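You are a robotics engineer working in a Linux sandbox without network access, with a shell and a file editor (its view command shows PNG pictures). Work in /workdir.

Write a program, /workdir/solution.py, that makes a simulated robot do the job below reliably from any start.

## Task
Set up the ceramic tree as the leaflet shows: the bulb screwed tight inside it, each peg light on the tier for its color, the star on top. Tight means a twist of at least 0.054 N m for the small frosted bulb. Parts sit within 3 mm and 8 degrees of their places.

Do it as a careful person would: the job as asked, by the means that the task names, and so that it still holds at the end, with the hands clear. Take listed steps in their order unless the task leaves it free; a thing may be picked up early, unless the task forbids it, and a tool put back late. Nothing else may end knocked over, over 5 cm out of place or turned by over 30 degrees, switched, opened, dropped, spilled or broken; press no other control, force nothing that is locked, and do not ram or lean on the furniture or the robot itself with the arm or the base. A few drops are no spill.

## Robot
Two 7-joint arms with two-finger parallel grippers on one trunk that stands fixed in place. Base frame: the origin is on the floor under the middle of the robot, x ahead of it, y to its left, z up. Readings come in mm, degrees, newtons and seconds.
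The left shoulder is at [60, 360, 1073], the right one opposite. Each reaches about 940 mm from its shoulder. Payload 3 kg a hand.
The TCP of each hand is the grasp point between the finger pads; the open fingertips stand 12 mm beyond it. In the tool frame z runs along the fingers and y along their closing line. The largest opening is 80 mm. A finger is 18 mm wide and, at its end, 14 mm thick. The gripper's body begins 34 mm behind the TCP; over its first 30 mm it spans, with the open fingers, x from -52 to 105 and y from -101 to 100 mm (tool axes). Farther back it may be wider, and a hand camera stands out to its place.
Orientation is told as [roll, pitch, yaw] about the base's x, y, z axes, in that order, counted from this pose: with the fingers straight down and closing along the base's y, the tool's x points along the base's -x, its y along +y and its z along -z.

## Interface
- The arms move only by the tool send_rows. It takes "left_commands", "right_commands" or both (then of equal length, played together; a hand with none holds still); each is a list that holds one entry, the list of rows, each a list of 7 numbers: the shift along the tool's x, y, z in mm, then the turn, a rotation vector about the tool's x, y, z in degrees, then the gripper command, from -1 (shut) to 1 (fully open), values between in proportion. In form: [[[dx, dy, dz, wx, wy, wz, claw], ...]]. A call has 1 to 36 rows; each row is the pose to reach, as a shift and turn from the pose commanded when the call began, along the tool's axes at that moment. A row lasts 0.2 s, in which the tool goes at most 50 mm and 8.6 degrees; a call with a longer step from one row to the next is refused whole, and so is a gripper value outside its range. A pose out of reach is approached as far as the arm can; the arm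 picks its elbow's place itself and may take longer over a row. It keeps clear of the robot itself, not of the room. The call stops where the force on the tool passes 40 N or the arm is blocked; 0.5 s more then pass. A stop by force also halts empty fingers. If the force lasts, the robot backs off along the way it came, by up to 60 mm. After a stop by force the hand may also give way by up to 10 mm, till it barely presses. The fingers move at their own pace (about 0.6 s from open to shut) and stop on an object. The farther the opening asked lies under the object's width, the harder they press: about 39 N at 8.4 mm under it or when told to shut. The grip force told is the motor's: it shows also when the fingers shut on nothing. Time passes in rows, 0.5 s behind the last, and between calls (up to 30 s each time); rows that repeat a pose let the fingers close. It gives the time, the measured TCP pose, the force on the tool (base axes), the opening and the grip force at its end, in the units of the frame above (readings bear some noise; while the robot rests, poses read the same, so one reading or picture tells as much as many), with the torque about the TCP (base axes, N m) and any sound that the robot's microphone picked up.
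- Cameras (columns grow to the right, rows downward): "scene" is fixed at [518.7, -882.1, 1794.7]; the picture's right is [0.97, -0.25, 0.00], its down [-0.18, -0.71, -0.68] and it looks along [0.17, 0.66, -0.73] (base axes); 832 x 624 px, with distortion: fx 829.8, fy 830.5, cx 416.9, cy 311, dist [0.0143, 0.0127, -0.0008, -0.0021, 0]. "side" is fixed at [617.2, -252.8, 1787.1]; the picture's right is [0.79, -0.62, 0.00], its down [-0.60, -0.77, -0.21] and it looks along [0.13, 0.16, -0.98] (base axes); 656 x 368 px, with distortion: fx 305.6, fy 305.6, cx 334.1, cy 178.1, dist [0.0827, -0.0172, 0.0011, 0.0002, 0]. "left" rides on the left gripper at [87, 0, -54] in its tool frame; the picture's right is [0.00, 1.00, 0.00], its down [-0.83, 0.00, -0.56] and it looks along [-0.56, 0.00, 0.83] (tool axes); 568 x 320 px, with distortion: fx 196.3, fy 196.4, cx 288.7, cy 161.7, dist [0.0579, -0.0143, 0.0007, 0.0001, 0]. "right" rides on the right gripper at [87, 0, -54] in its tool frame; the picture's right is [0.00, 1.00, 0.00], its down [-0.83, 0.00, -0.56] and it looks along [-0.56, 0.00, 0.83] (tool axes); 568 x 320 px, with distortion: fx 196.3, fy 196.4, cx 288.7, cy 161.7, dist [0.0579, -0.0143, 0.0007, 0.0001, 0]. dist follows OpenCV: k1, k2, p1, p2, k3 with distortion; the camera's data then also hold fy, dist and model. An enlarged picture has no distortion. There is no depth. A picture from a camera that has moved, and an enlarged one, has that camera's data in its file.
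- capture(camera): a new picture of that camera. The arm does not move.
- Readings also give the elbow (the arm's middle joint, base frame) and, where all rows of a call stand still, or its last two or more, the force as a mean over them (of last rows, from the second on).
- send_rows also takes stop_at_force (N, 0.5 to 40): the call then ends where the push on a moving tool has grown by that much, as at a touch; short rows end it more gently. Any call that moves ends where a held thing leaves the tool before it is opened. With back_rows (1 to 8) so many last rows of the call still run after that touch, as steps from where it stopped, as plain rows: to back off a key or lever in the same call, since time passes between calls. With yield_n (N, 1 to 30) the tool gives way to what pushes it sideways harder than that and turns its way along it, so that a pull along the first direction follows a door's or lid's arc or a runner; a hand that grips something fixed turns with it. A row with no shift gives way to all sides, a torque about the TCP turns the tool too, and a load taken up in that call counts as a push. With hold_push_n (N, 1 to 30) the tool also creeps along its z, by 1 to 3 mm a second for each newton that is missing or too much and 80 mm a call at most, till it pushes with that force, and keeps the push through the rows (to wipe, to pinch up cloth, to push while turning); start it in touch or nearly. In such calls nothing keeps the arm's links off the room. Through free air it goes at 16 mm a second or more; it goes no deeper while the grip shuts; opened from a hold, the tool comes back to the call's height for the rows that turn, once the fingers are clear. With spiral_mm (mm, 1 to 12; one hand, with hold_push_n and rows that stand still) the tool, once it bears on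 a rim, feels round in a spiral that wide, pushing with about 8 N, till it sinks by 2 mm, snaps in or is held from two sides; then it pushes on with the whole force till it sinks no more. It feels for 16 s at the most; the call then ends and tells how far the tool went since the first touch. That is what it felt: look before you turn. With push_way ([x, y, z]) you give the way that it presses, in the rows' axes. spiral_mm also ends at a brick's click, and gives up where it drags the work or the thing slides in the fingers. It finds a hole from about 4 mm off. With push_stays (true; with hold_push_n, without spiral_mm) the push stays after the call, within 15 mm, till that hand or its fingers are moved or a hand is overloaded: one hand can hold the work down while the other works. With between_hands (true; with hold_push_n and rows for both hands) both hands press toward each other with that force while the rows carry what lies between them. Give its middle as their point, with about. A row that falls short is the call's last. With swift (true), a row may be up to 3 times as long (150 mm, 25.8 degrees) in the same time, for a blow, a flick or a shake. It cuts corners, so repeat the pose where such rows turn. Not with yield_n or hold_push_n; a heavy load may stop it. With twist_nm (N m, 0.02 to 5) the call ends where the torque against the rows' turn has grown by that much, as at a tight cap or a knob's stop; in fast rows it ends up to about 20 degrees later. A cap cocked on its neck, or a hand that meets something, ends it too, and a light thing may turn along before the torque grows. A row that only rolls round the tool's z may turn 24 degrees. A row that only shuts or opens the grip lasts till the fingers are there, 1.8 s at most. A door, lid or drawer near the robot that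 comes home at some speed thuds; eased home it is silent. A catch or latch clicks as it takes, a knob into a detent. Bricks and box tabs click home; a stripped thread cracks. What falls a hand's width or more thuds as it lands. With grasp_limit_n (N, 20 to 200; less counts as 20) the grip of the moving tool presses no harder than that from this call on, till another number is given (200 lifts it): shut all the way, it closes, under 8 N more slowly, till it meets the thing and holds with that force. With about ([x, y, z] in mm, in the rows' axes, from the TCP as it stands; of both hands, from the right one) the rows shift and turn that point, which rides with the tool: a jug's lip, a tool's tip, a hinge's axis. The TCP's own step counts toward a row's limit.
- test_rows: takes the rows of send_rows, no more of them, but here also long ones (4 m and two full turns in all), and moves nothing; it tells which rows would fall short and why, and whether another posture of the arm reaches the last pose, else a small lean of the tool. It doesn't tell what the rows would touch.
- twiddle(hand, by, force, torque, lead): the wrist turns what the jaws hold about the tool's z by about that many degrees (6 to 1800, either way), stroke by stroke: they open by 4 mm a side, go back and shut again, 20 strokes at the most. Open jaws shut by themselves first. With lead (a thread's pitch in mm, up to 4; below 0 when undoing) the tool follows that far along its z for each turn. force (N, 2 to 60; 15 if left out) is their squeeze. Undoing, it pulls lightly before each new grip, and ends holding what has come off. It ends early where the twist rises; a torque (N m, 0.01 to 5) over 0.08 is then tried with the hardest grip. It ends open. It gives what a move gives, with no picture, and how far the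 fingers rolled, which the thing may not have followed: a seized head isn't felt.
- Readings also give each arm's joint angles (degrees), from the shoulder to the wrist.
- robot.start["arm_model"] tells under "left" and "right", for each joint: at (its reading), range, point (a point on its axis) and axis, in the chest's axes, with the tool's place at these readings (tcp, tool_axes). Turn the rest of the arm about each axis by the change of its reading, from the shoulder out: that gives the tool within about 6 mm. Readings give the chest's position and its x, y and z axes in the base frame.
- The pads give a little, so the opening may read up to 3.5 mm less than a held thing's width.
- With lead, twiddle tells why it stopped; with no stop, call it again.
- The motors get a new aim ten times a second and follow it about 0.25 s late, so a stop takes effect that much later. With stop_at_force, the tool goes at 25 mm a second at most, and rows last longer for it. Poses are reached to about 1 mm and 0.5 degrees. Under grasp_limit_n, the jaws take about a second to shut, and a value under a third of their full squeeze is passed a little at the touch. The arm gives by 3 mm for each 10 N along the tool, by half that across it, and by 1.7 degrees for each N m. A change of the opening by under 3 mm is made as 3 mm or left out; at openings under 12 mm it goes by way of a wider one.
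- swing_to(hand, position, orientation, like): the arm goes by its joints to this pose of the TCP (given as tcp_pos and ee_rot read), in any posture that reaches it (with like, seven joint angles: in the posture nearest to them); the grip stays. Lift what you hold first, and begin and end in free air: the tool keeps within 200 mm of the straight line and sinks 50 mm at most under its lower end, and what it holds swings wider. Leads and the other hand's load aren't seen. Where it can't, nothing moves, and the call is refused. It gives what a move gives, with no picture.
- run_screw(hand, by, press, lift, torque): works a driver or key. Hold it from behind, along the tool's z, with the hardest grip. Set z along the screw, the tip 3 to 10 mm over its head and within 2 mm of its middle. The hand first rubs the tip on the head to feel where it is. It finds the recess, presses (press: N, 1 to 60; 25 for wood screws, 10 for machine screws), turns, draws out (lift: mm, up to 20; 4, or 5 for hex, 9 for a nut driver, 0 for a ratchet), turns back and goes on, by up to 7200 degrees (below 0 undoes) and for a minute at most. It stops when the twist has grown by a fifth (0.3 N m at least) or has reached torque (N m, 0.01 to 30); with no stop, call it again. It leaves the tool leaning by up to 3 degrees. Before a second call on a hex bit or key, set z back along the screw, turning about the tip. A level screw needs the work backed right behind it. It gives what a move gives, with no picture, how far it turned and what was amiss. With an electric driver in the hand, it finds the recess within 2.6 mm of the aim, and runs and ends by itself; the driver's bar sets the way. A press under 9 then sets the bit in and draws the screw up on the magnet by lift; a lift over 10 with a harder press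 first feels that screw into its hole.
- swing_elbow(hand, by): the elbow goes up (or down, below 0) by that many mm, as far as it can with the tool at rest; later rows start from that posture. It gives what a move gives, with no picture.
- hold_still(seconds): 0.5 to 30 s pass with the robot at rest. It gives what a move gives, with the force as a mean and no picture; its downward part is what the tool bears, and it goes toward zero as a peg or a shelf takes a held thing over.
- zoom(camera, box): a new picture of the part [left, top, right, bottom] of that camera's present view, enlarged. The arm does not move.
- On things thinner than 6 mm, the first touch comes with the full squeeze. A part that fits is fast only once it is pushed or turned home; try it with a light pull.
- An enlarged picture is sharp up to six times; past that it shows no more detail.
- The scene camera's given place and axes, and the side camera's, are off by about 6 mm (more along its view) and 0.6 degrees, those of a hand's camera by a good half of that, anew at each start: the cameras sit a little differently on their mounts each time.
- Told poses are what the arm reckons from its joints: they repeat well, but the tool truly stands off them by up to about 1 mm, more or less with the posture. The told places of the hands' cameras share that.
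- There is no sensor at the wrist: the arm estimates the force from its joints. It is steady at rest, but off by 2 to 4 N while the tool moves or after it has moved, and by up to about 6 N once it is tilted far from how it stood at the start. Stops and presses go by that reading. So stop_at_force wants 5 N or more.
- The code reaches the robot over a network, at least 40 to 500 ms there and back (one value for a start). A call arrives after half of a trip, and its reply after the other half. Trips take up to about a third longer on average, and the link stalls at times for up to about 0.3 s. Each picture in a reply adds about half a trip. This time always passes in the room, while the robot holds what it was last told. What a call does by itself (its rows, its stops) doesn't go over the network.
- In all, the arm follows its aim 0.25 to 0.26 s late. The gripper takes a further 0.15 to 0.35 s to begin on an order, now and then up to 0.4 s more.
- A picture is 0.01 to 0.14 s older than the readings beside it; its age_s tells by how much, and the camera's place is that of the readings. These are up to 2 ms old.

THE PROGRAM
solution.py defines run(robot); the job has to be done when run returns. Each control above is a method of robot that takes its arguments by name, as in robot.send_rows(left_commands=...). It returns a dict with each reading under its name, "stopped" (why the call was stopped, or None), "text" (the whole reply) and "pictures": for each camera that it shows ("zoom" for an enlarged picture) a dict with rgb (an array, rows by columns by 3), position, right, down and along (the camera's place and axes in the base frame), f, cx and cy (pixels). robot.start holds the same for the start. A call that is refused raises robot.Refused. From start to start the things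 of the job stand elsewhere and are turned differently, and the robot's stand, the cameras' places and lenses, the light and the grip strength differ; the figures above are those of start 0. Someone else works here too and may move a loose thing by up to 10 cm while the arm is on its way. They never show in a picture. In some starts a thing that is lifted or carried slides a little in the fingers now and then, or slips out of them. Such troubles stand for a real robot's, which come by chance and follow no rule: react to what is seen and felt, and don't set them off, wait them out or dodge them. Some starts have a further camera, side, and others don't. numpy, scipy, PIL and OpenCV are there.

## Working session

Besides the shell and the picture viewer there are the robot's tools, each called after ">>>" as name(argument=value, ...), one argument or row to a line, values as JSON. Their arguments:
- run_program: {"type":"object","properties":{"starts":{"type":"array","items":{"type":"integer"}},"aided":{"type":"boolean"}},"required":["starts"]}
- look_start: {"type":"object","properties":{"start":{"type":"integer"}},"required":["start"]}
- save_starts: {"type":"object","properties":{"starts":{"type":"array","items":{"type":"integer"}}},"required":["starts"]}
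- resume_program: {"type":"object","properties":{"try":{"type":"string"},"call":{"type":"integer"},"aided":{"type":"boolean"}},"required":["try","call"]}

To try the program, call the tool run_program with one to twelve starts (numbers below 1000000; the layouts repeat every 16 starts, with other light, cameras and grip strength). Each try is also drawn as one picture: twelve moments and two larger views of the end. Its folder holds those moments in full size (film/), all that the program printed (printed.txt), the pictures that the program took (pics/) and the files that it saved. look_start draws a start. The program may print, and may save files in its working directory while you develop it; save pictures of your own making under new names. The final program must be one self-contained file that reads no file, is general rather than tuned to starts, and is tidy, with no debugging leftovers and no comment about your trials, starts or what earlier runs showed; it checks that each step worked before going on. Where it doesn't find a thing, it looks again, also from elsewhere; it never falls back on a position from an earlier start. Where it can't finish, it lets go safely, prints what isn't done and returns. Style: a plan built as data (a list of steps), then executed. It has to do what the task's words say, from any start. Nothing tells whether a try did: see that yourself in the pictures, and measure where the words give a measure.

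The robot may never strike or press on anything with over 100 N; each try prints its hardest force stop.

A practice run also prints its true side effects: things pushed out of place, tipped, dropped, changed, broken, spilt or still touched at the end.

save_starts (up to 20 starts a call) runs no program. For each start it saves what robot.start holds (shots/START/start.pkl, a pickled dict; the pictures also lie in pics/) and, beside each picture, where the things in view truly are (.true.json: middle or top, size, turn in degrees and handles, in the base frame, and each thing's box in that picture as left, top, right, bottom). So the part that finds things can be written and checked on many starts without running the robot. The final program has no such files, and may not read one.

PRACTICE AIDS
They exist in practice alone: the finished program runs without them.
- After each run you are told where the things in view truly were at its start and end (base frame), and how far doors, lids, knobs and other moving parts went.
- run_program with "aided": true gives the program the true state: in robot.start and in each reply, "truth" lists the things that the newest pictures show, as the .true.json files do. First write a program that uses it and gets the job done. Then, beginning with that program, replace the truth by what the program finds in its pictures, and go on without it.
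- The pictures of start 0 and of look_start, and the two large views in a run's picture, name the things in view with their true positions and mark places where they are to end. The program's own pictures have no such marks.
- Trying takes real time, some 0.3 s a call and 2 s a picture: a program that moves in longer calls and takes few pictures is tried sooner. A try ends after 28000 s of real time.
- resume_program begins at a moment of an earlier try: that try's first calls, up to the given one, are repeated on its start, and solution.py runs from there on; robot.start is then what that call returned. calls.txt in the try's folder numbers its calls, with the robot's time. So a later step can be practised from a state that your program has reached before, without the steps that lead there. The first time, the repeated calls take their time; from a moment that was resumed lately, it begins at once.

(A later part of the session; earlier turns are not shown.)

```bash
cd /workdir; cat src/g_job.py
```

```text
# ------------------------------------------------------------------------------------------------ the job

# Where the left hand takes its overviews, as (x, y, z, pitch, yaw) from under its shoulder; the right one mirrors them.
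# Each further round is gone through only if the rounds before it did not show all parts.
OVERVIEWS = [
    [(540, -30, 27, 0, 0), (540, -250, 27, 0, 0), (670, -160, 7, 12, 0)],
    [(640, 80, 27, 0, -50), (660, -300, 17, -12, -35), (480, -140, 27, 8, 0)],
]
MOST_ACTS = 250
MOST_TROUBLES = 10      # in a row, with no part gained


class Job:
    def __init__(self, robot):
        self.hands = [Hand(robot, name) for name in ("left", "right")]
        self.scene = Scene(self.hands)
        self.site = None
        self.calibrated = self.surveyed = self.tight = self.inspected = False

    # .......................................................................................... getting about

    def travel(self, hand, tool):
        load = load_balls(hand.load.kind, hand.grasp) if hand.load else None
        if self.scene.ground is None:
            stops = [tool]
        else:
            stops = self.scene.space(hand.load).route(hand, hand.grip, hand.tool, tool, load)
        if stops is None:
            raise Trouble("there is no free way")
        hand.way_out = []
        hand.move(*stops, speed=HANDLING[hand.load.kind].speed if hand.load else 45)

    def go_home(self, hand):
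        if not hand.at_home():
            self.travel(hand, hand.home)
            hand.ease_posture()

    def make_way_for(self, hand):
        for other in self.hands:
            if other is not hand:
                self.go_home(other)

    # .......................................................................................... seeing

    def calibrate(self):
        """Raises both hands over everything and finds how their cameras sit."""
        for hand in self.hands:
            hand.opening = 50
            hand.move(shifted(hand.tool, max(hand.home[2, 3] - hand.tool[2, 3], 0) * UP), hand.home)
            hand.ease_posture()
        for hand in self.hands:
            for tool in self.overviews(hand, OVERVIEWS[0] + OVERVIEWS[1]):
                hand.move(tool)
                if hand.calibrate():
                    break
            self.go_home(hand)
        self.calibrated = True

    @staticmethod
    def overviews(hand, places):
        return [tool_frame(hand.shoulder + [x, y * hand.side, z], (0, pitch, yaw * hand.side))
                for x, y, z, pitch, yaw in places]

    def survey(self):
        """Finds all parts anew, and looks from more places while one is missing; a bulb may not show on the stand."""
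        views = []
        for places in OVERVIEWS:
            for hand in self.hands:
                self.make_way_for(hand)
                for tool in self.overviews(hand, places):
                    self.travel(hand, tool)
                    views.append(hand.zoom(WIDE_BOX))
            if self.identify(views):
                break
        if self.scene.ground is None:
            raise Trouble("the stand and the tree are not in sight")
        if not any(part.kind == "bulb" for part in self.scene.parts):
            self.scene.parts.append(Part("bulb", self.scene.seats("bulb")[1][0]))
        self.surveyed = True

    def identify(self, views):
        """Brings the scene up to date with the overviews, and tells whether they show all parts."""
        scene = self.scene
        stand = search_stand(views, np.arange(600, 900, 3) if scene.ground is None else scene.ground.height + np.arange(-3, 13, 3))
        if stand is None and scene.ground is None:
            return False
        table = stand.pose[2, 3] if scene.ground is None else scene.ground.height
        tree = search_tree(views, table + np.array([0, BOARD_LOW, TREE_SEAT]), [stand] if stand else [])
        if tree is None:
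            return False
        self.renew(stand, tree, table)
        for kind, count in COUNTS.items():
            missing = count - sum(part.kind == kind for part in scene.parts)
            scene.parts += search(kind, missing, views, scene.parts, table, (-6, 230 if scene.ground else 28))
        if scene.ground is None:
            lows = [part.lowest() for part in scene.parts if abs(part.lowest() - table) < 7]
            scene.ground = Ground(views, scene.parts, (table + np.median(lows)) / 2)
        scene.ground.follow_boards(views, scene.parts)
        scene.level(scene.ground.height)
        return len(scene.parts) == 2 + sum(COUNTS.values())

    def renew(self, stand, tree, table):
        """Takes over newly found poses of the stand and the tree, with all that is set into them, and forgets the rest."""
        scene = self.scene
        scene.parts = [part for part in scene.parts if part.base or part.kind not in COUNTS] or [stand, tree]
        old_stand, old_tree = scene.one("stand"), scene.one("tree")
        if scene.riders(old_tree) and abs(wrapped(yaw_of(tree.pose) - yaw_of(old_tree.pose))) > 90:
            tree.pose = tree.pose @ frame(yaw=180)
        old_tree.base = old_stand if abs(tree.pose[2, 3] - table - TREE_SEAT) < 4.5 else None
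        if old_tree.base:
            scene.set_pose(old_stand, shifted(old_stand.pose, (place_of(tree.pose) - place_of(old_stand.pose)) * [1, 1, 0]))
        elif stand:
            scene.set_pose(old_stand, stand.pose)
        scene.set_pose(old_tree, tree.pose)

    def locate(self, part, views, reach, play=2.0):
        """Corrects a part's pose from close views, and searches round it if they don't show it there."""
        parts, table = self.scene.parts, self.scene.ground.height
        pose, agreed = fit_resting(views, part, parts, table, play, reach)
        if agreed < 0.65 and (part.base is None or part.kind in BIG_PARTS):
            found = search_near(views, part, parts, table)
            other, more = fit_resting(views, part, parts, table, 2.0, 3.0, found) if found else (pose, 0)
            if more > agreed + 0.15:
                pose, agreed = other, more
        if agreed < 0.5:
            raise Trouble(f"the {part.kind} part is not where it was")
        self.scene.set_pose(part, pose)

    def check_load(self, hand, view):
        """Corrects how the held part lies in the fingers, if the picture tells that clearly."""
        part = Part(hand.load.kind, view.tool @ hand.grasp)
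        pose, agreed = fit_part([view], part, held_guesses(part, view.tool), self.scene.riders(hand.load), held=True)
        if agreed > 0.5:
            hand.grasp = inv(view.tool) @ pose

    @staticmethod
    def look_at(hand, part, margin):
        pose = hand.tool @ hand.grasp if part is hand.load else part.pose
        return hand.look(carry(pose, part.shape.balls[:, :3]), margin)

    @staticmethod
    def look_at_seat(hand, seat):
        """A picture of the held part and of what lies round its seat."""
        held = Part(hand.load.kind, hand.tool @ hand.grasp)
        return hand.look(np.vstack([carry(seat, ring(*HANDLING[held.kind].sight, 6)), *held.hulls()]), 6)

    def look_round(self, part):
        """Close views of a small part from two sides."""
        views = []
        for hand, tool in self.scene.vantages(part):
            self.make_way_for(hand)
            self.travel(hand, tool)
            views.append(self.look_at(hand, part, 20))
        return views

    def unexamined(self):
        return [part for part in self.scene.loose(*COUNTS)
                if not part.examined and (not part.upright or self.scene.seat_near(part) is not None)]

    def examine(self):
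        """Finds out just how a loose part lies, or whether it is in its seat after all."""
        scene, part = self.scene, self.unexamined()[0]
        views, seat = self.look_round(part), scene.seat_near(part)
        with scene.supposing([] if seat is None else [(part, seat)]):
            seated = seat is not None and (not views or self.sits_well(views, part))
        if seated:
            part.pose, part.base = seat, scene.seats(part.kind)[0]
        elif views:
            self.locate(part, views, 5.0, 3.0)
        part.examined = True

    def peek(self, hand, part, tools):
        """Corrects a part's pose from the first of these tool poses at which there is room."""
        costs = self.scene.space().cost(hand, hand.grip, np.array(tools), [(0, 0)])
        self.travel(hand, tools[np.argmax(costs < costs.min() + 0.3)])
        self.locate(part, [self.look_at(hand, part, 8)], 5.0)

    # .......................................................................................... handling

    def reach_for(self, move):
        """Brings the open fingers round a part, looking twice on the way; gives up if the part is not as planned."""
        hand, part, planned, views = move.hand, move.part, move.take, []
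        mark = part.base if part.kind == "bulb" and part.base else part
        hand.grip, hand.opening = move.grip, move.grip.opening
        self.travel(hand, backed(planned, LOOKS[0]))
        for back, reach, speed in ((LOOKS[1], 5.0, 25), (0, 2.5, 10)):
            views.append(self.look_at(hand, mark, 8))
            self.locate(mark, views, reach)
            if max(apart(move.take, planned)) > 8:
                return False
            hand.move(backed(move.take, back), speed=speed, exact=not back)
        return True

    def pick(self, move):
        """Shuts the fingers on the part that they stand round, and lifts it."""
        hand, part, grip, scene = move.hand, move.part, move.grip, self.scene
        hand.set_fingers(0, grasp_limit_n=HANDLING[part.kind].force)
        if not grip.width - 3.5 < hand.width < grip.width + 3 + abs(grip.skew) / 8:
            raise Trouble(f"the fingers missed the {part.kind} part")
        if abs(part.lowest() - scene.ground.height) < 4.4 and part.upright:
            scene.level(0.7 * scene.ground.height + 0.3 * part.lowest())
        hand.load, hand.source = part, (hand.tool, part.pose)
        hand.grasp = inv(hand.tool) @ part.pose if grip.direct else inv(move.spin @ grip.tool)
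        hand.move(backed(hand.tool, rise=lift_of(move)), speed=10)

    def bring_over(self, hand, goal, hover):
        """Carries the held part to where its goal is in sight."""
        self.travel(hand, first_aim(goal @ inv(hand.grasp), hand.load.kind, hover))

    def hold_over(self, hand, goal, height, speed, lead_in=False, exact=False):
        """Brings the held part to this height above its goal."""
        over = backed(goal @ inv(hand.grasp), rise=height)
        if self.scene.space(hand.load).arm_gaps(hand, hand.grip, over[None])[0] < -3:
            raise Trouble(f"there is no room to set the {hand.load.kind} part down as it is held")
        way = [backed(over, *stop) for stop in LEAD_IN[::2] if lead_in and hand.load.kind not in BIG_PARTS]
        hand.move(*way[:1], over, speed=speed, exact=exact)
        if lead_in:
            hand.way_out = [over, *way]

    def set_down(self, hand, goal, hover):
        """Sets the held part on the table, or the tree on its stand."""
        self.bring_over(hand, goal, hover)
        if hand.load.kind in BIG_PARTS:
            self.check_load(hand, self.look_at(hand, hand.load, 8))
        self.hold_over(hand, goal, hover, 20, lead_in=True, exact=True)
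        self.hold_over(hand, goal, -0.3, 6 if hover > 20 else 3)
        if hand.miss(goal @ inv(hand.grasp)) > 4:
            raise Trouble(f"the {hand.load.kind} part did not go all the way down")
        self.let_go(hand, goal)

    def insert(self, hand, base, seat):
        """Aims the held part at its hole by sight, feels its way in, and lets it go; `seat` is in the base's frame."""
        hover, probe, drop = HANDLING[hand.load.kind].heights
        self.bring_over(hand, base.pose @ seat, hover)
        self.check_load(hand, self.look_at(hand, hand.load, 8))
        views = [self.look_at_seat(hand, base.pose @ seat)]
        self.locate(base, views, 4.0, 1.5)
        self.hold_over(hand, base.pose @ seat, hover, 20, lead_in=True)
        ahead = unit((place_of(hand.tool) - views[0].eye) * [1, 1, 0])
        for nudge in (0, -1.8, 1.8, -3.5, 3.5):
            view = self.look_at_seat(hand, base.pose @ seat)
            self.check_load(hand, view)
            self.locate(base, [*views, view], 2.5, 1.0)
            goal = shifted(base.pose @ seat, nudge * ahead)
            self.hold_over(hand, goal, hover, 10, exact=True)
            self.hold_over(hand, goal, probe, 3)
            if self.height_over(hand, base, seat) < probe + 2.7:
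                self.hold_over(hand, goal, drop, 3)
                if hand.miss(goal @ inv(hand.grasp)) < drop + 3.8:
                    self.let_go(hand, base.pose @ seat)
                    return
            self.hold_over(hand, goal, hover, 5)
            views = []
        raise Trouble(f"the {hand.load.kind} part does not go into its hole")

    def height_over(self, hand, base, seat):
        """How far the held part is above its seat, though it may have slid and the base given way under it."""
        view = self.look_at_seat(hand, base.pose @ seat)
        held, base_pose = Part(hand.load.kind, view.tool @ hand.grasp), base.pose
        pose, _ = fit_part([view], held, held_guesses(held, view.tool)[:1], held=True, sunk=True)
        if base.kind == "tree":
            base_pose, _ = fit_part([view], base, [Guess(base.pose, (1.5, 1.5, 1.5, 3, 3, 1), 4.0)], self.scene.parts)
        return (inv(base_pose @ seat) @ pose)[2, 3]

    def let_go(self, hand, pose):
        self.scene.set_pose(hand.load, pose)
        hand.load.examined, hand.load, hand.way_out = False, None, []
        hand.set_fingers(hand.grip.opening)
        hand.move(backed(hand.tool, RETREAT), speed=20)

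    def sits_well(self, views, part):
        """Whether the pictures show a part in its seat; the bulb may have been screwed in deeper."""
        lean = 0.6 if part.kind in BIG_PARTS else 3
        guesses = [Guess(shifted(part.pose, -sink * UP), (1, 1, 2, lean, lean, 2), 3.0)
                   for sink in ((0, 4, 8) if part.kind == "bulb" else (0,))]
        pose, agreed = fit_part(views, part, guesses, self.scene.parts, sunk=True)
        shift = Part(part.kind, pose).middle - part.middle
        return agreed > 0.5 and norm(shift[:2]) < 5.5 and shift[2] < 3.2 and tilt_of(inv(part.pose) @ pose) < 9

    def confirm(self, part):
        """Takes a closer look at a part that does not seem to be in its seat."""
        views = [] if part.kind in BIG_PARTS else self.look_round(part)
        if not (views and self.sits_well(views, part)):
            part.base = None
            raise Trouble(f"the {part.kind} part is not in its seat")

    def choose(self, moves):
        """The first of the moves that has a free way and that the arm can follow."""
        for move in moves[:8]:
            self.make_way_for(move.hand)
            way = self.scene.way(move)
            if way and move.hand.can_follow(way):
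                return move
        return None

    def transfer(self, moves):
        """Carries out the best of the moves, and tells whether there was one."""
        move = self.choose(moves)
        if move is None:
            return False
        hand, part = move.hand, move.part
        seat = inv(self.scene.footing(move.base)) @ move.goal @ inv(move.spin)
        if part.kind == "tree" and part.base is None:
            self.peek(hand, move.base, [backed(move.give, rise=rise) for rise in range(-100, 61, 40)])
        with hand.minding(move.take):
            if not self.reach_for(move):
                return True
            self.pick(move)
        with hand.minding(move.give):
            self.place(move, seat)
        return True

    def place(self, move, seat):
        """Sets the held part down at a pose that is given in its footing's frame, and sees how it rests."""
        hand, part, base = move.hand, move.part, move.base
        goal = self.scene.footing(base) @ seat
        if base and part.kind != "tree":
            self.insert(hand, base, seat)
        else:
            self.set_down(hand, frame(place_of(part.pose), yaw=yaw_of(goal)) if part.base else goal, move.hover)
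        part.base = base
        if part.upright:
            view = self.look_at(hand, part, 12 if base else 20)
            if base and not self.sits_well([view], part):
                self.confirm(part)
            if base is None or part.kind == "tree":
                self.locate(part, [view], 3.0)

    def park(self, part, avoid=()):
        return self.transfer(self.scene.parking_moves(part, self.site, avoid))

    def unblock(self, part, places, possible):
        """Parks a small part that keeps something from being possible, and tells whether it did."""
        if possible():
            return False
        small = [other for other in self.scene.loose("bulb", *PEG_COLOURS) if other is not part]
        small.sort(key=lambda other: min(norm(other.middle - place) for place in places))
        for count in range(1, min(len(small), 6) + 1):
            with self.scene.supposing(without=small[:count]):
                if not possible():
                    continue
            return any(self.park(other, places) for other in reversed(small[:count]))
        return False

    def recover(self):
        """Puts down what is held, frees the hands and has the table surveyed again."""
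        self.surveyed = self.inspected = False
        for hand in self.hands:
            if hand.load and hand.width > 3:
                self.put_back(hand)
            hand.load = None
            if not hand.at_home():
                with suppress(Trouble):
                    hand.set_fingers(max(hand.opening, hand.grip.opening))
                    if hand.tool[2, 3] < hand.home[2, 3] - 60:
                        hand.move(backed(hand.tool, 35), speed=15)

    def put_back(self, hand):
        """Sets the held part down gently at a free spot, or else where it came from."""
        places, rise = self.scene.resting_places(hand), 5 if hand.load.base else HANDLING[hand.load.kind].lift
        with suppress(Trouble):
            hand.move(*hand.way_out or [hand.tool], speed=6)
        for tool in places:
            with suppress(Trouble):
                if hand.miss(backed(tool, rise=rise)) > 25:
                    self.travel(hand, backed(tool, rise=rise))
                hand.move(backed(tool, rise=rise), speed=6)
                hand.feel_to(tool)
                return

    # .......................................................................................... the steps

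    def at_site(self):
        if self.site is None or self.mounted("tree"):
            return self.mounted("tree")
        return norm((self.site - place_of(self.scene.one("stand").pose))[:2]) < 15

    def mounted(self, kind):
        return sum(part.kind == kind and part.base is not None for part in self.scene.parts) == COUNTS.get(kind, 1)

    def bring_stand(self):
        """Clears a site within reach of both arms and sets the stand there."""
        scene, stand = self.scene, self.scene.one("stand")
        if self.site is None:
            self.site = scene.choose_site()
            return
        self.site[2] = scene.ground.height
        goals = frame(self.site) @ SPINS
        under = [part for part in scene.loose("bulb", *PEG_COLOURS)
                 if cdist(part.balls()[:, :2], self.site[None, :2]).min() < 80]
        if under:
            self.clear(under)
        elif not (any(self.park(part) for part in self.stranded()) or self.transfer(scene.moves(stand, goals))
                  or self.unblock(stand, [stand.middle, self.site], lambda: scene.moves(stand, goals))):
            self.site = None
            raise Trouble("the stand can't be moved")

    def stranded(self):
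        """The pegs that could not be picked up any more once the tree stands at the site."""
        scene, pegs, stranded = self.scene, self.scene.loose(*PEG_COLOURS), []
        with scene.finished(self.site):
            for peg in pegs:
                with scene.supposing(without=[other for other in pegs if other is not peg]):
                    if not scene.ready(peg):
                        stranded.append(peg)
        return stranded

    def clear(self, parts):
        """Parks one of these parts, or else one that is in their way."""
        scene = self.scene
        if not (any(self.park(part) for part in parts) or any(
                self.unblock(part, [part.middle], lambda: any(scene.holds(part, direct=False))) for part in parts)):
            raise Trouble(f"the {parts[0].kind} part can't be picked up")

    def mount(self, kind):
        """Sets one more part of this kind into its seat, or makes that possible; tight moves come last."""
        scene = self.scene
        base, _ = scene.seats(kind)
        parts = sorted(scene.loose(kind), key=lambda part: norm(part.middle - base.middle))
        if not parts:
            raise Trouble(f"no loose {kind} part is in sight")
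        for limit in (TIGHT, np.inf):
            if any(self.transfer(scene.seat_moves(part, limit)) for part in parts):
                return
            turned = scene.best_turn(parts, limit) if base.kind == "tree" else None
            if turned is not None and self.transfer(scene.moves(base, turned[None], base.base)):
                return
        if not any(self.unblock(part, [part.middle, base.middle], lambda: scene.seat_moves(part)) for part in parts):
            self.clear(parts)

    def mount_tree(self):
        if not any(self.park(part) for part in self.stranded()):
            self.mount("tree")

    def screw_bulb(self):
        """Runs the bulb in, then tightens it with a push that keeps the stand from turning along."""
        stand, bulb = self.scene.one("stand"), self.scene.one("bulb")
        moves = self.scene.screw_moves()
        if not moves:
            raise Trouble("there is no room to turn the bulb")
        hand = moves[0].hand
        self.make_way_for(hand)
        with hand.minding(moves[0].take):
            if not self.reach_for(moves[0]):
                return
            start, excess = moves[0].take, bulb.pose[2, 3] - stand.pose[2, 3] - BULB_HOME
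            left = min(excess + 1.5, BULB_LOOSE - BULB_HOME) / BULB_LEAD * 360
            for _ in range(3):
                if left > 100:
                    reply = hand.act("twiddle", hand=hand.name, by=float(left), force=12, lead=BULB_LEAD)
                    left -= abs(reply["fingers rolled"])
                    hand.move(shifted(start, (place_of(hand.tool) - place_of(start)) * UP), exact=True)
            tight = any(self.tighten(hand, backed(start, -excess)) > 1.3 * BULB_TWIST for _ in range(6))
            self.scene.set_pose(bulb, stand.pose @ frame(BULB_HOME * UP))
            hand.move(backed(hand.tool, LOOKS[0]), speed=25)
            self.locate(stand, [self.look_at(hand, stand, 15)], 4.0)
            if self.bulb_excess() > 3 or not tight:
                raise Trouble("the bulb is not tight yet")
        self.tight = True

    def bulb_excess(self):
        """How far the bulb stands out of the socket, as seen from the side."""
        stand, bulb = self.scene.one("stand"), self.scene.one("bulb")
        guesses = [Guess(shifted(bulb.pose, rise * UP), (1.5, 1.5, 2, 0, 0, 0), 3.0) for rise in (0, 4, 8)]
        pose, agreed = fit_part(self.look_round(bulb), bulb, guesses, self.scene.parts, sunk=True)
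        if agreed < 0.4:
            bulb.base = None
            raise Trouble("the bulb is not in the socket")
        bulb.pose = frame([*place_of(stand.pose)[:2], pose[2, 3]])
        return pose[2, 3] - self.scene.ground.height - BULB_HOME

    @staticmethod
    def tighten(hand, start):
        """Turns the bulb on, at most till the lightly shut fingers slip, and gives the twist that they had on it."""
        hand.move(start, exact=True)
        hand.set_fingers(0, grasp_limit_n=22)
        hand.send([hand.aim @ frame(yaw=turn) for turn in range(5, 121, 5)], hold_push_n=7)
        twist = hand.reading("ft_torque")[2]
        hand.set_fingers(SCREW_GRIP.opening)
        return twist - hand.reading("ft_torque")[2]

    def inspect(self):
        """Looks the finished tree over from both sides."""
        scene, views = self.scene, []
        tree = scene.one("tree")
        for hand in self.hands:
            self.make_way_for(hand)
            for x, y, yaw in ((-60, 0, 0), (0, 90, -70)):
                tool = tool_frame(place_of(tree.pose) + [x, y * hand.side, 320], (0, 0, yaw * hand.side))
                if np.isfinite(hand.strain(tool)):
                    self.travel(hand, tool)
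                    views.append(hand.look(np.vstack(hulls_of([tree, *scene.riders(tree)])), 10))
        doubtful = []
        for view in views:
            self.locate(tree, [view], 5.0)
            doubtful.append({part for part in scene.riders(tree) if not self.sits_well([view], part)})
        for part in set.intersection(*doubtful) if doubtful else ():
            self.confirm(part)
        self.inspected = True

    def hands_clear(self):
        return all(hand.at_home() for hand in self.hands)

    def clear_hands(self):
        for hand in self.hands:
            self.go_home(hand)

    def progress(self):
        return self.tight + sum(part.base is not None for part in self.scene.parts)


@dataclass
class Step:
    name: str
    done: callable
    act: callable
    asked: bool = True      # whether the task asks for it, or it only serves the other steps


def plan_for(job):
    """The steps in the leaflet's order.  Each act does one piece of its step, and the first step not done comes next."""
    def mounting(name, kind):
        return Step(name, lambda: job.mounted(kind), lambda: job.mount(kind))

    return [
        Step("calibrate the hand cameras", lambda: job.calibrated, job.calibrate, False),
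        Step("find the parts", lambda: job.surveyed, job.survey, False),
        Step("look closely at the parts that lie", lambda: not job.unexamined(), job.examine, False),
        Step("set the stand within reach", job.at_site, job.bring_stand, False),
        mounting("set the bulb into the socket", "bulb"),
        Step("screw the bulb tight", lambda: job.tight, job.screw_bulb),
        Step("set the tree on the stand", lambda: job.mounted("tree"), job.mount_tree),
        *[mounting(f"set the {colour} pegs into their tier", colour) for colour in PEG_COLOURS],
        mounting("set the star on top", "star"),
        Step("look the tree over", lambda: job.inspected, job.inspect),
        Step("take the hands away", job.hands_clear, job.clear_hands),
    ]


def run(robot):
    job = Job(robot)
    plan, progress, troubles = plan_for(job), 0, 0
    for _ in range(MOST_ACTS):
        step = next((step for step in plan if not step.done()), None)
        if step is None or troubles > MOST_TROUBLES:
            break
        try:
            step.act()
        except Trouble as trouble:
            print(f"Could not {step.name}: {trouble}.")
            troubles += 1
            job.recover()
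        if job.progress() > progress:
            progress, troubles = job.progress(), 0
    with suppress(Trouble):
        job.clear_hands()
    left = [step.name for step in plan if step.asked and not step.done()]
    print(f"Not done: {'; '.join(left)}." if left else "The tree is set up.")
```

```bash
cd /workdir; cat src/e_plan.py src/f_scene.py
```

```text
# ------------------------------------------------------------------------------------------------ grips

@dataclass(eq=False)
class Grip:
    """A way to hold a part: `tool` is the tool's pose in the part's frame."""
    tool: np.ndarray
    width: float
    handicap: float = 0.0
    direct: bool = True     # whether the part can go to its seat in this grip
    skew: float = 0.0       # by how much the closing fingers turn a lying part
    air: float = 12.0

    @property
    def opening(self):
        return self.width + self.air + 0.4 * abs(self.skew)

    @property
    def approach(self):
        return swivelled(self.tool, self.skew)


def hold(lean, height, ahead=0.0, spin=0.0, flipped=False):
    """The fingers lean toward the part's axis, which passes `ahead` of the TCP; the camera is low unless flipped."""
    return frame(yaw=spin) @ tool_frame((-ahead, 0, height), (0, -lean, 0)) @ frame(yaw=180 * flipped)


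def swivelled(tool, turn):
    """A hold on a lying part, turned about the vertical."""
    pivot = tool[2, 3] * UP
    return frame(pivot, roll=turn) @ shifted(tool, -pivot)


def hold_lying(lean, height, radius, flipped=False):
    """A hold in which the fingertips stay just over what the part lies on."""
    tip = 9.5 * np.sin(np.radians(lean)) + 6.5 * abs(np.cos(np.radians(lean))) + 2.5
    return hold(lean, height, tip + 1 - 0.87 * radius, flipped=flipped)


def standing_grips(width, height, ahead):
    """Grips on a standing round part; those that open less far, or that can only park it, come second."""
    holds = [(hold(lean, height, ahead), handicap, True) for lean, handicap in ((26, 0), (31, 0.2), (20, 0.3))]
    holds += [(hold(lean, height, min(lean, 5), flipped=True), 0.6 + lean / 100, False) for lean in (0, 25, 35, 41, 46)]
    return [Grip(tool, width, handicap + extra, direct, air=air)
            for tool, handicap, direct in holds for air, extra in ((12, 0), (7, 0.45))]


def lying_grips(radius, length, necks, leans):
    """Grips across a lying round part at its (height, width) necks, of which the first is the best, and end to end."""
    grips = [Grip(hold_lying(lean, necks[0][0], radius), necks[0][1], 0.8 + abs(lean - 53) / 60) for lean in leans]
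    for lean, flipped in itertools.product((40, 50, 70, 90, 110, 130, 140), (False, True)):
        handicap = 1 + abs(lean - 90) / 100
        grips += [Grip(hold_lying(lean, height, radius, flipped), width, handicap + 0.7 * rank + abs(skew) / 15, False, skew, 10)
                  for rank, (height, width) in enumerate(necks) for skew in range(-60, 61, 15)]
        grips.append(Grip(swivelled(hold_lying(lean, length / 2, radius, flipped), 90), length, handicap + 0.9, False))
    return grips


@dataclass
class Handling:
    standing: list  # grips
    lying: list
    force: float
    lift: float     # how far it is raised before it is carried
    heights: tuple  # how far above its seat it is aimed, is checked for having gone in, and is let go
    speed: float
    round: bool = True
    sight: tuple = (25, STEM)   # the radius and the height of a ring round its seat that must be in the picture

    def grips(self, upright, direct):
        grips = self.standing if upright else self.standing + self.lying
        return sorted((grip for grip in grips if grip.direct or not direct), key=lambda grip: grip.handicap)


PEG_HANDLING = Handling(standing_grips(11.6, 26.7, 7), lying_grips(5.9, 39, [(21, 11.6)], (45, 53, 60)),
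                        20, 46, (14.5, 6, 1.4), 30)
HANDLING = {
    **{colour: PEG_HANDLING for colour in PEG_COLOURS},
    "bulb": Handling(standing_grips(22, 33, 5), lying_grips(11, 53, [(31, 22), (7, 11.4)], (40, 45, 53)),
                     20, 46, (11, 1.5, 0.3), 30, sight=(50, -20)),
    "star": Handling([Grip(hold(lean, 39, 0, spin, flipped), 8, lean / 80 + 0.2 * flipped, air=16)
                      for lean in (0, 15, 25) for spin in (0, 180) for flipped in (False, True)],
                     [Grip(hold(45, 44, 10.5, spin), 41, 1.0) for spin in (90, -90)], 20, 40, (15, 5.5, 1.5), 25, False),
    "stand": Handling([Grip(hold(lean, height, flipped=flipped), 22, lean / 100 + 0.1 * flipped)
                       for lean, height in ((0, 48), (15, 49.5), (22, 50), (30, 50.2), (38, 50.2))
                       for flipped in (False, True)], [], 200, 12, (12, 0, 0), 18),
    "tree": Handling([Grip(hold(0, 197, spin=spin), 18, air=18) for spin in range(0, 360, 30)], [],
                     200, 12, (63, 4, 0), 16, False),
}
SCREW_GRIP = Grip(hold(0, 35), 22, air=14)


def equal_poses(part, levelled):
    """The poses that look like the part's; in the first, a round part's x axis points down."""
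    if not HANDLING[part.kind].round:
        return part.pose[None]
    pose, middle = part.pose @ frame(yaw=bearing(-part.pose[2])), part.shape.middle * UP
    if levelled and abs(tilt_of(pose) - 90) < 21:
        pose = pose @ frame(middle, pitch=90 - tilt_of(pose)) @ frame(-middle)
    return pose @ SPINS


# ------------------------------------------------------------------------------------------------ free space

ROOMY = 12.0    # a gap that needs no care


def gripper_boxes(grip):
    """(corner, corner, rounding) of boxes that hold the gripper, with some air, while its fingers move."""
    inner, outer = grip.width / 2, grip.opening / 2
    boxes = [((-9, inner, -6), (9, outer + 15, 12), 2.5), ((-11, inner + 9, -34), (11, outer + 27, -6), 2.0)]
    boxes += [(np.multiply(low, (1, -1, 1)), np.multiply(high, (1, -1, 1)), edge) for low, high, edge in boxes]
    return boxes + [((-23, -104, -62), (23, 104, -31), 8.0), ((-33, -105, -118), (33, 105, -56), 10.0),
                    ((-56, -16, -94), (-25, 16, -48), 3.0)]


WRIST_BALLS = np.array([(95, 0, -69, 27), (45, 0, -90, 14), (65, 0, -82, 14), (0, 0, -150, 60), (0, 0, -210, 70)], float)


class Space:
    """The room that is left between some parts, the ground and the far end of the work place."""

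    def __init__(self, ground, parts):
        self.ground, boards = ground, ground.balls()
        self.balls = np.vstack([boards, *(part.balls() + [0, 0, 0, self.berth(part)] for part in parts)])
        self.index, self.first_part = cKDTree(self.balls[:, :3]), len(boards)

    def berth(self, part):
        """A peg that stands free topples at a touch, and is given more room."""
        return 1.5 * (part.kind in PEG_COLOURS and part.upright and part.lowest() < self.ground.height + 5)

    def room(self, points):
        """The level distance from the points to the nearest thing."""
        return np.min(cdist(points[:, :2], self.balls[:, :2]) - self.balls[:, 3], axis=1)

    def gaps(self, tools, centres, radii, half=np.zeros(3)):
        """For each tool pose, the narrowest gap round its rounded boxes, which lie along the tool's axes.

        To come close to the table or a board does no harm, so gaps to these count up to 2 mm more.
        """
        count, flat = centres.shape[1], centres.reshape(-1, 3)
        pairs = cKDTree(flat).sparse_distance_matrix(self.index, norm(half) + radii.max() + 9 + ROOMY,
                                                     output_type="ndarray")
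        owner, balls = pairs["i"] // count, self.balls[pairs["j"]]
        local = np.einsum("nk,nkj->nj", balls[:, :3] - flat[pairs["i"]], tools[owner, :3, :3])
        near = norm(np.maximum(np.abs(local) - half, 0), axis=1) - radii[pairs["i"] % count] - balls[:, 3]
        extent = (np.abs(tools[:, :3, :3]) @ half)[:, None] + radii[:, None]
        height = centres[..., 2] - extent[..., 2] - self.ground.height
        behind = self.ground.far_end + 0.45 * height - centres[..., 0] - extent[..., 0]
        gaps = np.minimum(height + 2 * height.clip(0, 1), behind).min(1).clip(max=ROOMY)
        np.minimum.at(gaps, owner, near + 2 * near.clip(0, 1) * (pairs["j"] < self.first_part))
        return gaps

    def ball_gaps(self, tools, balls):
        return self.gaps(tools, carry(tools, balls[:, :3]), balls[:, 3])

    def arm_gaps(self, hand, grip, tools):
        wrist, elbow = hand.joints(tools)
        forearm = wrist[:, None] + unit(elbow - wrist)[:, None] * np.array([0, 70, 140, 210])[:, None]
        gaps = [self.gaps(tools, forearm, np.full(4, 75.0)), self.ball_gaps(tools, WRIST_BALLS)]
        for low, high, edge in gripper_boxes(grip):
            gaps.append(self.gaps(tools, carry(tools, [np.add(low, high) / 2]), np.array([edge]),
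                                  np.abs(np.subtract(high, low)) / 2 - edge))
        return np.min(gaps, axis=0)

    def cost(self, hand, grip, tools, stops, load=None):
        """What it costs to pass the stops (back, rise, out) at each of these tool poses; `load` is held at the last."""
        paths = np.stack([backed(tools, *stop) for stop in stops], axis=1)
        cost = hand.strain(paths).max(1) + hand.wariness(tools)
        cost[(np.abs(tools[:, 2, 1]) > 0.14) | (tools[:, 2, 2] > -0.45)] = np.inf
        live = np.isfinite(cost)
        if live.any():
            gaps = self.arm_gaps(hand, grip, paths[live].reshape(-1, 4, 4)).reshape(-1, len(stops)).min(1)
            if load is not None:
                gaps = np.minimum(gaps, self.ball_gaps(paths[live, -1], load) + 2)
            cost[live] += np.where(gaps > 0.3, (1 - gaps / ROOMY) ** 2 + 2 * np.exp(-gaps.clip(0) / 1.2), np.inf)
        return cost

    def route(self, hand, grip, start, end, load=None):
        """The stops of a short and low way between two tool poses that keeps clear of things; None if there is none."""
        low = min(start[2, 3], end[2, 3])
        for rise, pull in sorted(itertools.product((0, 20, 45, 80, 130, 190, 260, 330), (0, 60, 130, 200)),
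                                 key=lambda option: option[0] + 1.5 * option[1]):
            vias = [shifted(tool, max(low + rise - tool[2, 3], 0) * UP
                            + pull * unit((hand.shoulder - place_of(tool)) * [1, 1, 0])) for tool in (start, end)]
            tools = np.vstack([start[None], hand.path([start, *vias, end], 12, 6)])
            wrong = ~np.isfinite(hand.strain(tools))
            if wrong[np.argmin(wrong):-1].any():
                continue
            gaps = self.arm_gaps(hand, grip, tools)
            if load is not None:
                gaps = np.minimum(gaps, self.ball_gaps(tools, load))
            need = [min(gaps[k], 4) - 1 + 0.15 * norm(place_of(tools) - place_of(tools[k]), axis=1) for k in (0, -1)]
            if np.all(gaps >= np.min(need, axis=0).clip(max=9)):
                return [via for via, tool in zip(vias, (start, end)) if norm(via - tool) > 1] + [end]
        return None


# ------------------------------------------------------------------------------------------------ planning

COUNTS = {"star": 1, "bulb": 1, **{tier.colour: tier.holes for tier in TIERS[:3]}}
LOOKS = (80.0, 25.0)        # how far back from its grip a part is looked at
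LEAD_IN = [(0, 0, 32), (5, 26, 32), (10, 52, 32)]     # the way back from over a seat to where it is first looked at
RETREAT = 55.0
VANTAGE_LEANS = [(0, False), (20, False), (35, False), (25, True), (45, True)]
TIGHT = 3.5                 # the cost from which on a move leaves little room


@dataclass(eq=False)
class Move:
    """A planned transfer; `spin` turns the part's frame as the grip needs it, and `goal` is for that frame."""
    hand: Hand
    part: Part
    grip: Grip
    spin: np.ndarray
    goal: np.ndarray
    base: Part
    cost: float

    @property
    def take(self):
        return self.part.pose @ self.spin @ self.grip.approach

    @property
    def give(self):
        return self.goal @ self.grip.tool

    @property
    def hover(self):
        return hover_over(self.part, self.base)


def hover_over(part, base):
    if part.base is not None:
        return 5.0
    return HANDLING[part.kind].heights[0] if base else 12.0


class Scene:
    """What is known about the things on the table, and which moves that allows."""

    def __init__(self, hands):
        self.hands, self.parts, self.ground = hands, [], None

    def one(self, kind):
        for part in self.parts:
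            if part.kind == kind:
                return part
        raise Trouble(f"no {kind} is in sight")

    def loose(self, *kinds):
        return [part for part in self.parts if part.kind in kinds and part.base is None]

    def riders(self, part):
        return [rider for other in self.parts if other.base is part for rider in (other, *self.riders(other))]

    def set_pose(self, part, pose):
        for rider in self.riders(part):
            rider.pose = pose @ inv(part.pose) @ rider.pose
        part.pose = pose

    def level(self, height):
        """Sets the table's height, and lets the parts that are about there rest on it, on a board or in its holes."""
        self.ground.height = height
        for part in self.parts:
            standing = (0, BOARD_HIGH - STEM) if part.kind in PEG_COLOURS else (0,)
            for rise in standing if part.upright else (0, BOARD_LOW, BOARD_HIGH):
                if part.base is None and abs(height + rise - part.lowest()) < 4.4:
                    self.set_pose(part, shifted(part.pose, (height + rise - part.lowest()) * UP))

    @contextmanager
    def supposing(self, poses=(), without=()):
        """For a while, some parts are elsewhere and others are gone."""
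        before = [(part, part.pose) for part in self.parts]
        for part, pose in poses:
            self.set_pose(part, pose)
        self.parts = [part for part in self.parts if part not in without]
        try:
            yield
        finally:
            self.parts = [part for part, _ in before]
            for part, pose in before:
                part.pose = pose

    def space(self, carried=None):
        """The space among the parts; for a carried part, without it, what it bears and what it turns in."""
        gone = [carried, *self.riders(carried)] if carried else []
        if carried and carried.kind == "tree" and carried.base:
            gone += [carried.base, *self.riders(carried.base)]
        return Space(self.ground, [part for part in self.parts if part not in gone])

    def seats(self, kind):
        """The part that takes one of this kind, and the poses in it that are still free."""
        if kind == "bulb":
            return self.one("stand"), self.one("stand").pose @ frame(BULB_LOOSE * UP) @ SPINS
        if kind == "tree":
            return self.one("stand"), self.one("stand").pose @ frame(TREE_SEAT * UP) @ SPINS[::2]
        tree, tier = self.one("tree"), next(tier for tier in TIERS if tier.colour == kind)
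        taken = [place_of(inv(tree.pose) @ part.pose) for part in self.riders(tree)]
        feet = [foot for foot in tier.mouths() - STEM * UP if all(norm(foot - other) > 15 for other in taken)]
        if kind == "star":
            return tree, tree.pose @ frame(feet[0]) @ SPINS[::12]
        return tree, tree.pose @ np.array([frame(foot, yaw=bearing(-foot) + aside)
                                           for foot in feet for aside in range(-45, 46, 15)])

    def seat_near(self, part):
        """The free seat that a loose part may be in, to judge by where it is; None if there is none."""
        _, seats = self.seats(part.kind)
        gaps = norm(carry(seats, [part.shape.middle * UP])[:, 0] - part.middle, axis=1)
        return seats[np.argmin(gaps + apart(seats, part.pose)[1] / 1000)] if gaps.min() < 16 else None

    def footing(self, base):
        """The frame that a place to set a part down keeps to: the base's, or else the table's."""
        return base.pose if base else frame(self.ground.height * UP)

    @staticmethod
    def pick_costs(space, hand, grip, kind, poses):
        lift = HANDLING[kind].lift
        stops = [(back, 0) for back in (80, 55, 30, 15, 0)] + [(0, lift / 2), (0, lift)]
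        return space.cost(hand, grip, poses @ grip.approach, stops, load_balls(kind, inv(grip.tool)))

    @staticmethod
    def place_costs(space, hand, grip, kind, goals, hover):
        stops = [(RETREAT, 0), (RETREAT / 2, 0), (0, 0), (0, hover / 2), (0, hover)]
        if kind not in BIG_PARTS:
            stops += [np.add(stop, (0, hover, 0)) for stop in LEAD_IN]
        return space.cost(hand, grip, goals @ grip.tool, stops, load_balls(kind, inv(grip.tool)))

    def holds(self, part, direct=True):
        """Yields, the better grips first, each (hand, grip, poses, costs) with which the part can be picked up."""
        space = self.space(part)
        for grip in HANDLING[part.kind].grips(part.upright, direct):
            poses = equal_poses(part, levelled=not grip.direct)
            for hand in self.hands:
                costs = self.pick_costs(space, hand, grip, part.kind, poses)
                if np.isfinite(costs).any():
                    yield hand, grip, poses[np.isfinite(costs)], costs[np.isfinite(costs)]

    def ready(self, part):
        """Whether the part can be picked up so that it can go straight to its seat."""
        return any(costs.min() < 2 for _, _, _, costs in self.holds(part))

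    def moves(self, part, goals, base=None):
        """The ways to bring a part to one of the goals, the best first."""
        space, found = self.space(part), []
        for hand, grip, poses, picks in self.holds(part, direct=base is not None):
            if found and grip.handicap > min(move.cost for move in found):
                break
            places = self.place_costs(space, hand, grip, part.kind, goals, hover_over(part, base))
            turns = hand.roll(poses @ grip.approach)[:, None] - hand.roll(goals @ grip.tool)
            costs = grip.handicap + picks[:, None] + places + np.abs(turns) / 500
            for pick, place in zip(*np.unravel_index(np.argsort(costs, axis=None)[:3], costs.shape)):
                if np.isfinite(costs[pick, place]):
                    found.append(Move(hand, part, grip, inv(part.pose) @ poses[pick], goals[place], base, costs[pick, place]))
        return sorted(found, key=lambda move: move.cost)

    def vantages(self, part):
        """Up to two (hand, tool pose) from which a small part is in plain sight, from different sides."""
        space, options = self.space(part), []
        for hand, (lean, flipped) in itertools.product(self.hands, VANTAGE_LEANS):
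            tools = backed(frame(part.middle) @ SPINS[::2] @ hold(lean, 0, flipped=flipped), LOOKS[0])
            sight = balls_at(np.linspace(place_of(hand.mount), LOOKS[0] * UP, 14, endpoint=False), 2)
            ways = unit(part.middle - place_of(tools @ hand.mount))
            costs = space.cost(hand, hand.grip, tools, [(0, 0)], sight) + np.abs(elevation(ways) + 40) / 50
            options += [option for option in zip(costs, ways, itertools.repeat(hand), tools) if np.isfinite(option[0])]
        if not options:
            return []
        _, way, hand, tool = min(options, key=lambda option: option[0])
        second = min(options, key=lambda option: option[0] + 3 * abs(option[1] @ way - 0.4) + 0.6 * (option[2] is not hand))
        return [(hand, tool), second[2:]]

    def seat_moves(self, part, limit=np.inf):
        base, seats = self.seats(part.kind)
        return [move for move in self.moves(part, seats, base) if move.cost < limit]

    def way(self, move):
        """All stops of a move from where its hand is now; None if things are in the way."""
        hand, grip, part = move.hand, move.grip, move.part
        take, give = move.take, move.give
        lifted, aimed = backed(take, rise=lift_of(move)), first_aim(give, part.kind, move.hover)
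        there = self.space().route(hand, grip, hand.tool, backed(take, LOOKS[0]))
        over = there and self.space(part).route(hand, grip, lifted, aimed, load_balls(part.kind, inv(grip.tool)))
        return over and [*there, take, lifted, *over, give, backed(give, RETREAT)]

    def best_turn(self, parts, limit):
        """A pose of the tree on its stand that lets one of these parts be set in, with many more seats in reach."""
        tree, kind = self.one("tree"), parts[0].kind
        usable = {}
        for part in parts:
            for hand, grip, _, costs in self.holds(part):
                usable.setdefault((hand, part.upright), grip)

        def merit(pose):
            with self.supposing([(tree, pose)]):
                space, (_, seats) = self.space(), self.seats(kind)
                costs = np.min([self.place_costs(space, hand, grip, kind, seats, HANDLING[kind].heights[0])
                                for (hand, _), grip in usable.items()], axis=0)
                _, holes = np.unique(place_of(seats).round(), axis=0, return_inverse=True)
            return sum(max(0.0, 1 - costs[holes == hole].min() / 5) for hole in set(holes))

        poses = frame(place_of(tree.pose), yaw=yaw_of(tree.base.pose)) @ SPINS[::2]
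        turns = np.abs(wrapped(yaw_of(poses) - yaw_of(tree.pose)))
        merits = np.array([merit(pose) if usable and turn > 15 else 0 for pose, turn in zip(poses, turns)])
        for k in [k for k in np.argsort(turns / 2000 - merits) if merits[k] > 0][:4]:
            with self.supposing([(tree, poses[k])]):
                if any(self.way(move) for part in parts for move in self.seat_moves(part, limit)[:3]):
                    return poses[k]
        return None

    def finished(self, site):
        """Supposes the stand at the site with the tree on it, unless the tree is on its stand already."""
        stand, tree = self.one("stand"), self.one("tree")
        return self.supposing([] if tree.base else [(stand, frame(site)), (tree, frame(site + TREE_SEAT * UP))])

    def screw_moves(self):
        """The ways to take the bulb from above with room to turn it, the best first."""
        bulb, found = self.one("bulb"), []
        space, poses = self.space(bulb), frame(place_of(bulb.pose)) @ SPINS
        for hand in self.hands:
            costs = space.cost(hand, SCREW_GRIP, poses @ SCREW_GRIP.tool, [(80, 0), (40, 0), (0, 0), (-8, 0)])
            costs = np.max([np.roll(costs, step) for step in range(-1, 11)], axis=0)
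            found += [Move(hand, bulb, SCREW_GRIP, inv(bulb.pose) @ pose, pose, None, cost)
                      for pose, cost in zip(poses, costs) if np.isfinite(cost)]
        return sorted(found, key=lambda move: move.cost)

    def suits(self, site):
        """Whether the whole job can be done with the stand at this site, once the small parts are out of the way."""
        stand, tree, bulb, star = (self.one(kind) for kind in ("stand", "tree", "bulb", "star"))
        with self.supposing(without=self.loose(*PEG_COLOURS)):
            with self.supposing([(stand, frame(site)), (bulb, frame(site + BULB_LOOSE * UP))]):
                if not (self.screw_moves() and self.moves(tree, self.seats("tree")[1], stand)):
                    return False
                with self.finished(site):
                    if not self.ready(star):
                        return False
            with self.supposing(without=[bulb]):
                return norm(site - place_of(stand.pose)) < 10 or bool(self.moves(stand, frame(site) @ SPINS))

    def spots(self, step):
        """Places all over the table, with their level distances from the shoulders."""
        spots = lattice((220, step), (480, step), (0, 1)) + [self.hands[0].shoulder[0] + 620, 0, self.ground.height]
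        return spots, cdist(spots[:, :2], [hand.shoulder[:2] for hand in self.hands])

    def choose_site(self):
        """A place for the stand that both arms can work at, with as few small parts to clear away as can be."""
        stand, small = self.one("stand"), self.loose("bulb", *PEG_COLOURS)
        spots, reach = self.spots(10)
        spots[np.argmin(norm(spots - place_of(stand.pose), axis=1))] = place_of(stand.pose)
        good = (reach.min(1) < 765) & (reach.max(1) < 860) & (self.ground.inside(spots) > 80)
        spots, reach = spots[good], reach[good]
        with self.supposing(without=[stand, *self.riders(stand), *small]):
            room = self.space().room(spots)
        offsets = np.array([part.middle for part in small]).reshape(-1, 1, 3)[..., :2] - spots[:, :2]
        gaps = norm(offsets, axis=2)
        cost = np.sum((gaps < 108) + 0.6 * ((gaps < 200) & (offsets[..., 0] > 20)), axis=0)
        cost += np.maximum(reach - 720, 0).sum(1) / 100 + np.maximum(90 - room, 0) / 20
        cost += norm(spots - place_of(stand.pose), axis=1) > 1
        for k in [k for k in np.argsort(cost) if room[k] > 71][:60]:
            if self.suits(spots[k]):
                return spots[k]
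        raise Trouble("there is no room for the stand")

    def resting_places(self, hand):
        """Tool poses at which the held part rests as it did before: at free spots if it is small, and where it was."""
        tool, pose = hand.source
        before, space = Part(hand.load.kind, pose), self.space(hand.load)
        spots, reach = self.spots(20)
        spots = spots[(space.room(spots) > 50) & (self.ground.inside(spots) > 60) & (reach.min(1) < 760)]
        if before.kind in BIG_PARTS or not len(spots):
            return [tool]
        rest = shifted(tool, -np.r_[before.middle[:2], before.lowest()])
        nearest = spots[np.argsort(norm(spots - place_of(hand.tool), axis=1))[:30]]
        tools = np.vstack([frame(spot) @ SPINS[::2] @ rest for spot in nearest])
        costs = space.cost(hand, hand.grip, tools, [(0, 2), (0, 40), (35, 2)]) + apart(tools, hand.tool)[1] / 90
        return [*(tools[k] for k in np.argsort(costs)[:3] if np.isfinite(costs[k])), tool]

    def parking_moves(self, part, site, avoid=()):
        """The ways to set a small part down, as it stands or lies, where it will be ready for the tree."""
        spots, reach = self.spots(20)
        good = (reach.min(1) < 790) & (self.ground.inside(spots) > (35 if part.upright else 60)) & (norm(spots - site, axis=1) > 125)
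        spots, reach = spots[good], reach[good]
        room = self.space(part).room(spots)
        cost = norm(spots - part.middle, axis=1) / 200 + np.maximum(60 - room, 0) / 15 + np.maximum(reach.min(1) - 720, 0) / 50
        for place in (part.middle, *avoid):
            cost += np.maximum(110 - norm(spots - place, axis=1), 0) / 20
        rest = np.eye(4) if part.upright else frame(pitch=90) @ frame(-part.shape.middle * UP)
        rest = shifted(rest, -lowest_point(rest, part.shape.balls) * UP)
        for k in [k for k in np.argsort(cost) if room[k] > 32][:25]:
            goals = frame(spots[k]) @ SPINS @ rest
            with self.supposing([(self.one("stand"), frame(site))]) if part.kind == "bulb" else self.finished(site):
                space = self.space(part)
                later = np.min([self.pick_costs(space, hand, grip, part.kind, goals) for hand in self.hands
                                for grip in HANDLING[part.kind].grips(part.upright, True)], axis=0)
            later = np.max([np.roll(later, turn) for turn in (-1, 0, 1)], axis=0)
            moves = self.moves(part, goals[later < 1.6]) if later.min() < 1.6 else []
            if moves:
                return moves
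        return []


def load_balls(kind, grasp):
    """The balls of a held part in the tool's frame."""
    return Part(kind, grasp).balls()


def lift_of(move):
    return move.hover if move.part.base else HANDLING[move.part.kind].lift


def first_aim(give, kind, hover):
    """Where the carrying ends: over the goal for the big parts, with a view of it for the small ones."""
    over = backed(give, rise=hover)
    return over if kind in BIG_PARTS else backed(over, *LEAD_IN[-1])
```

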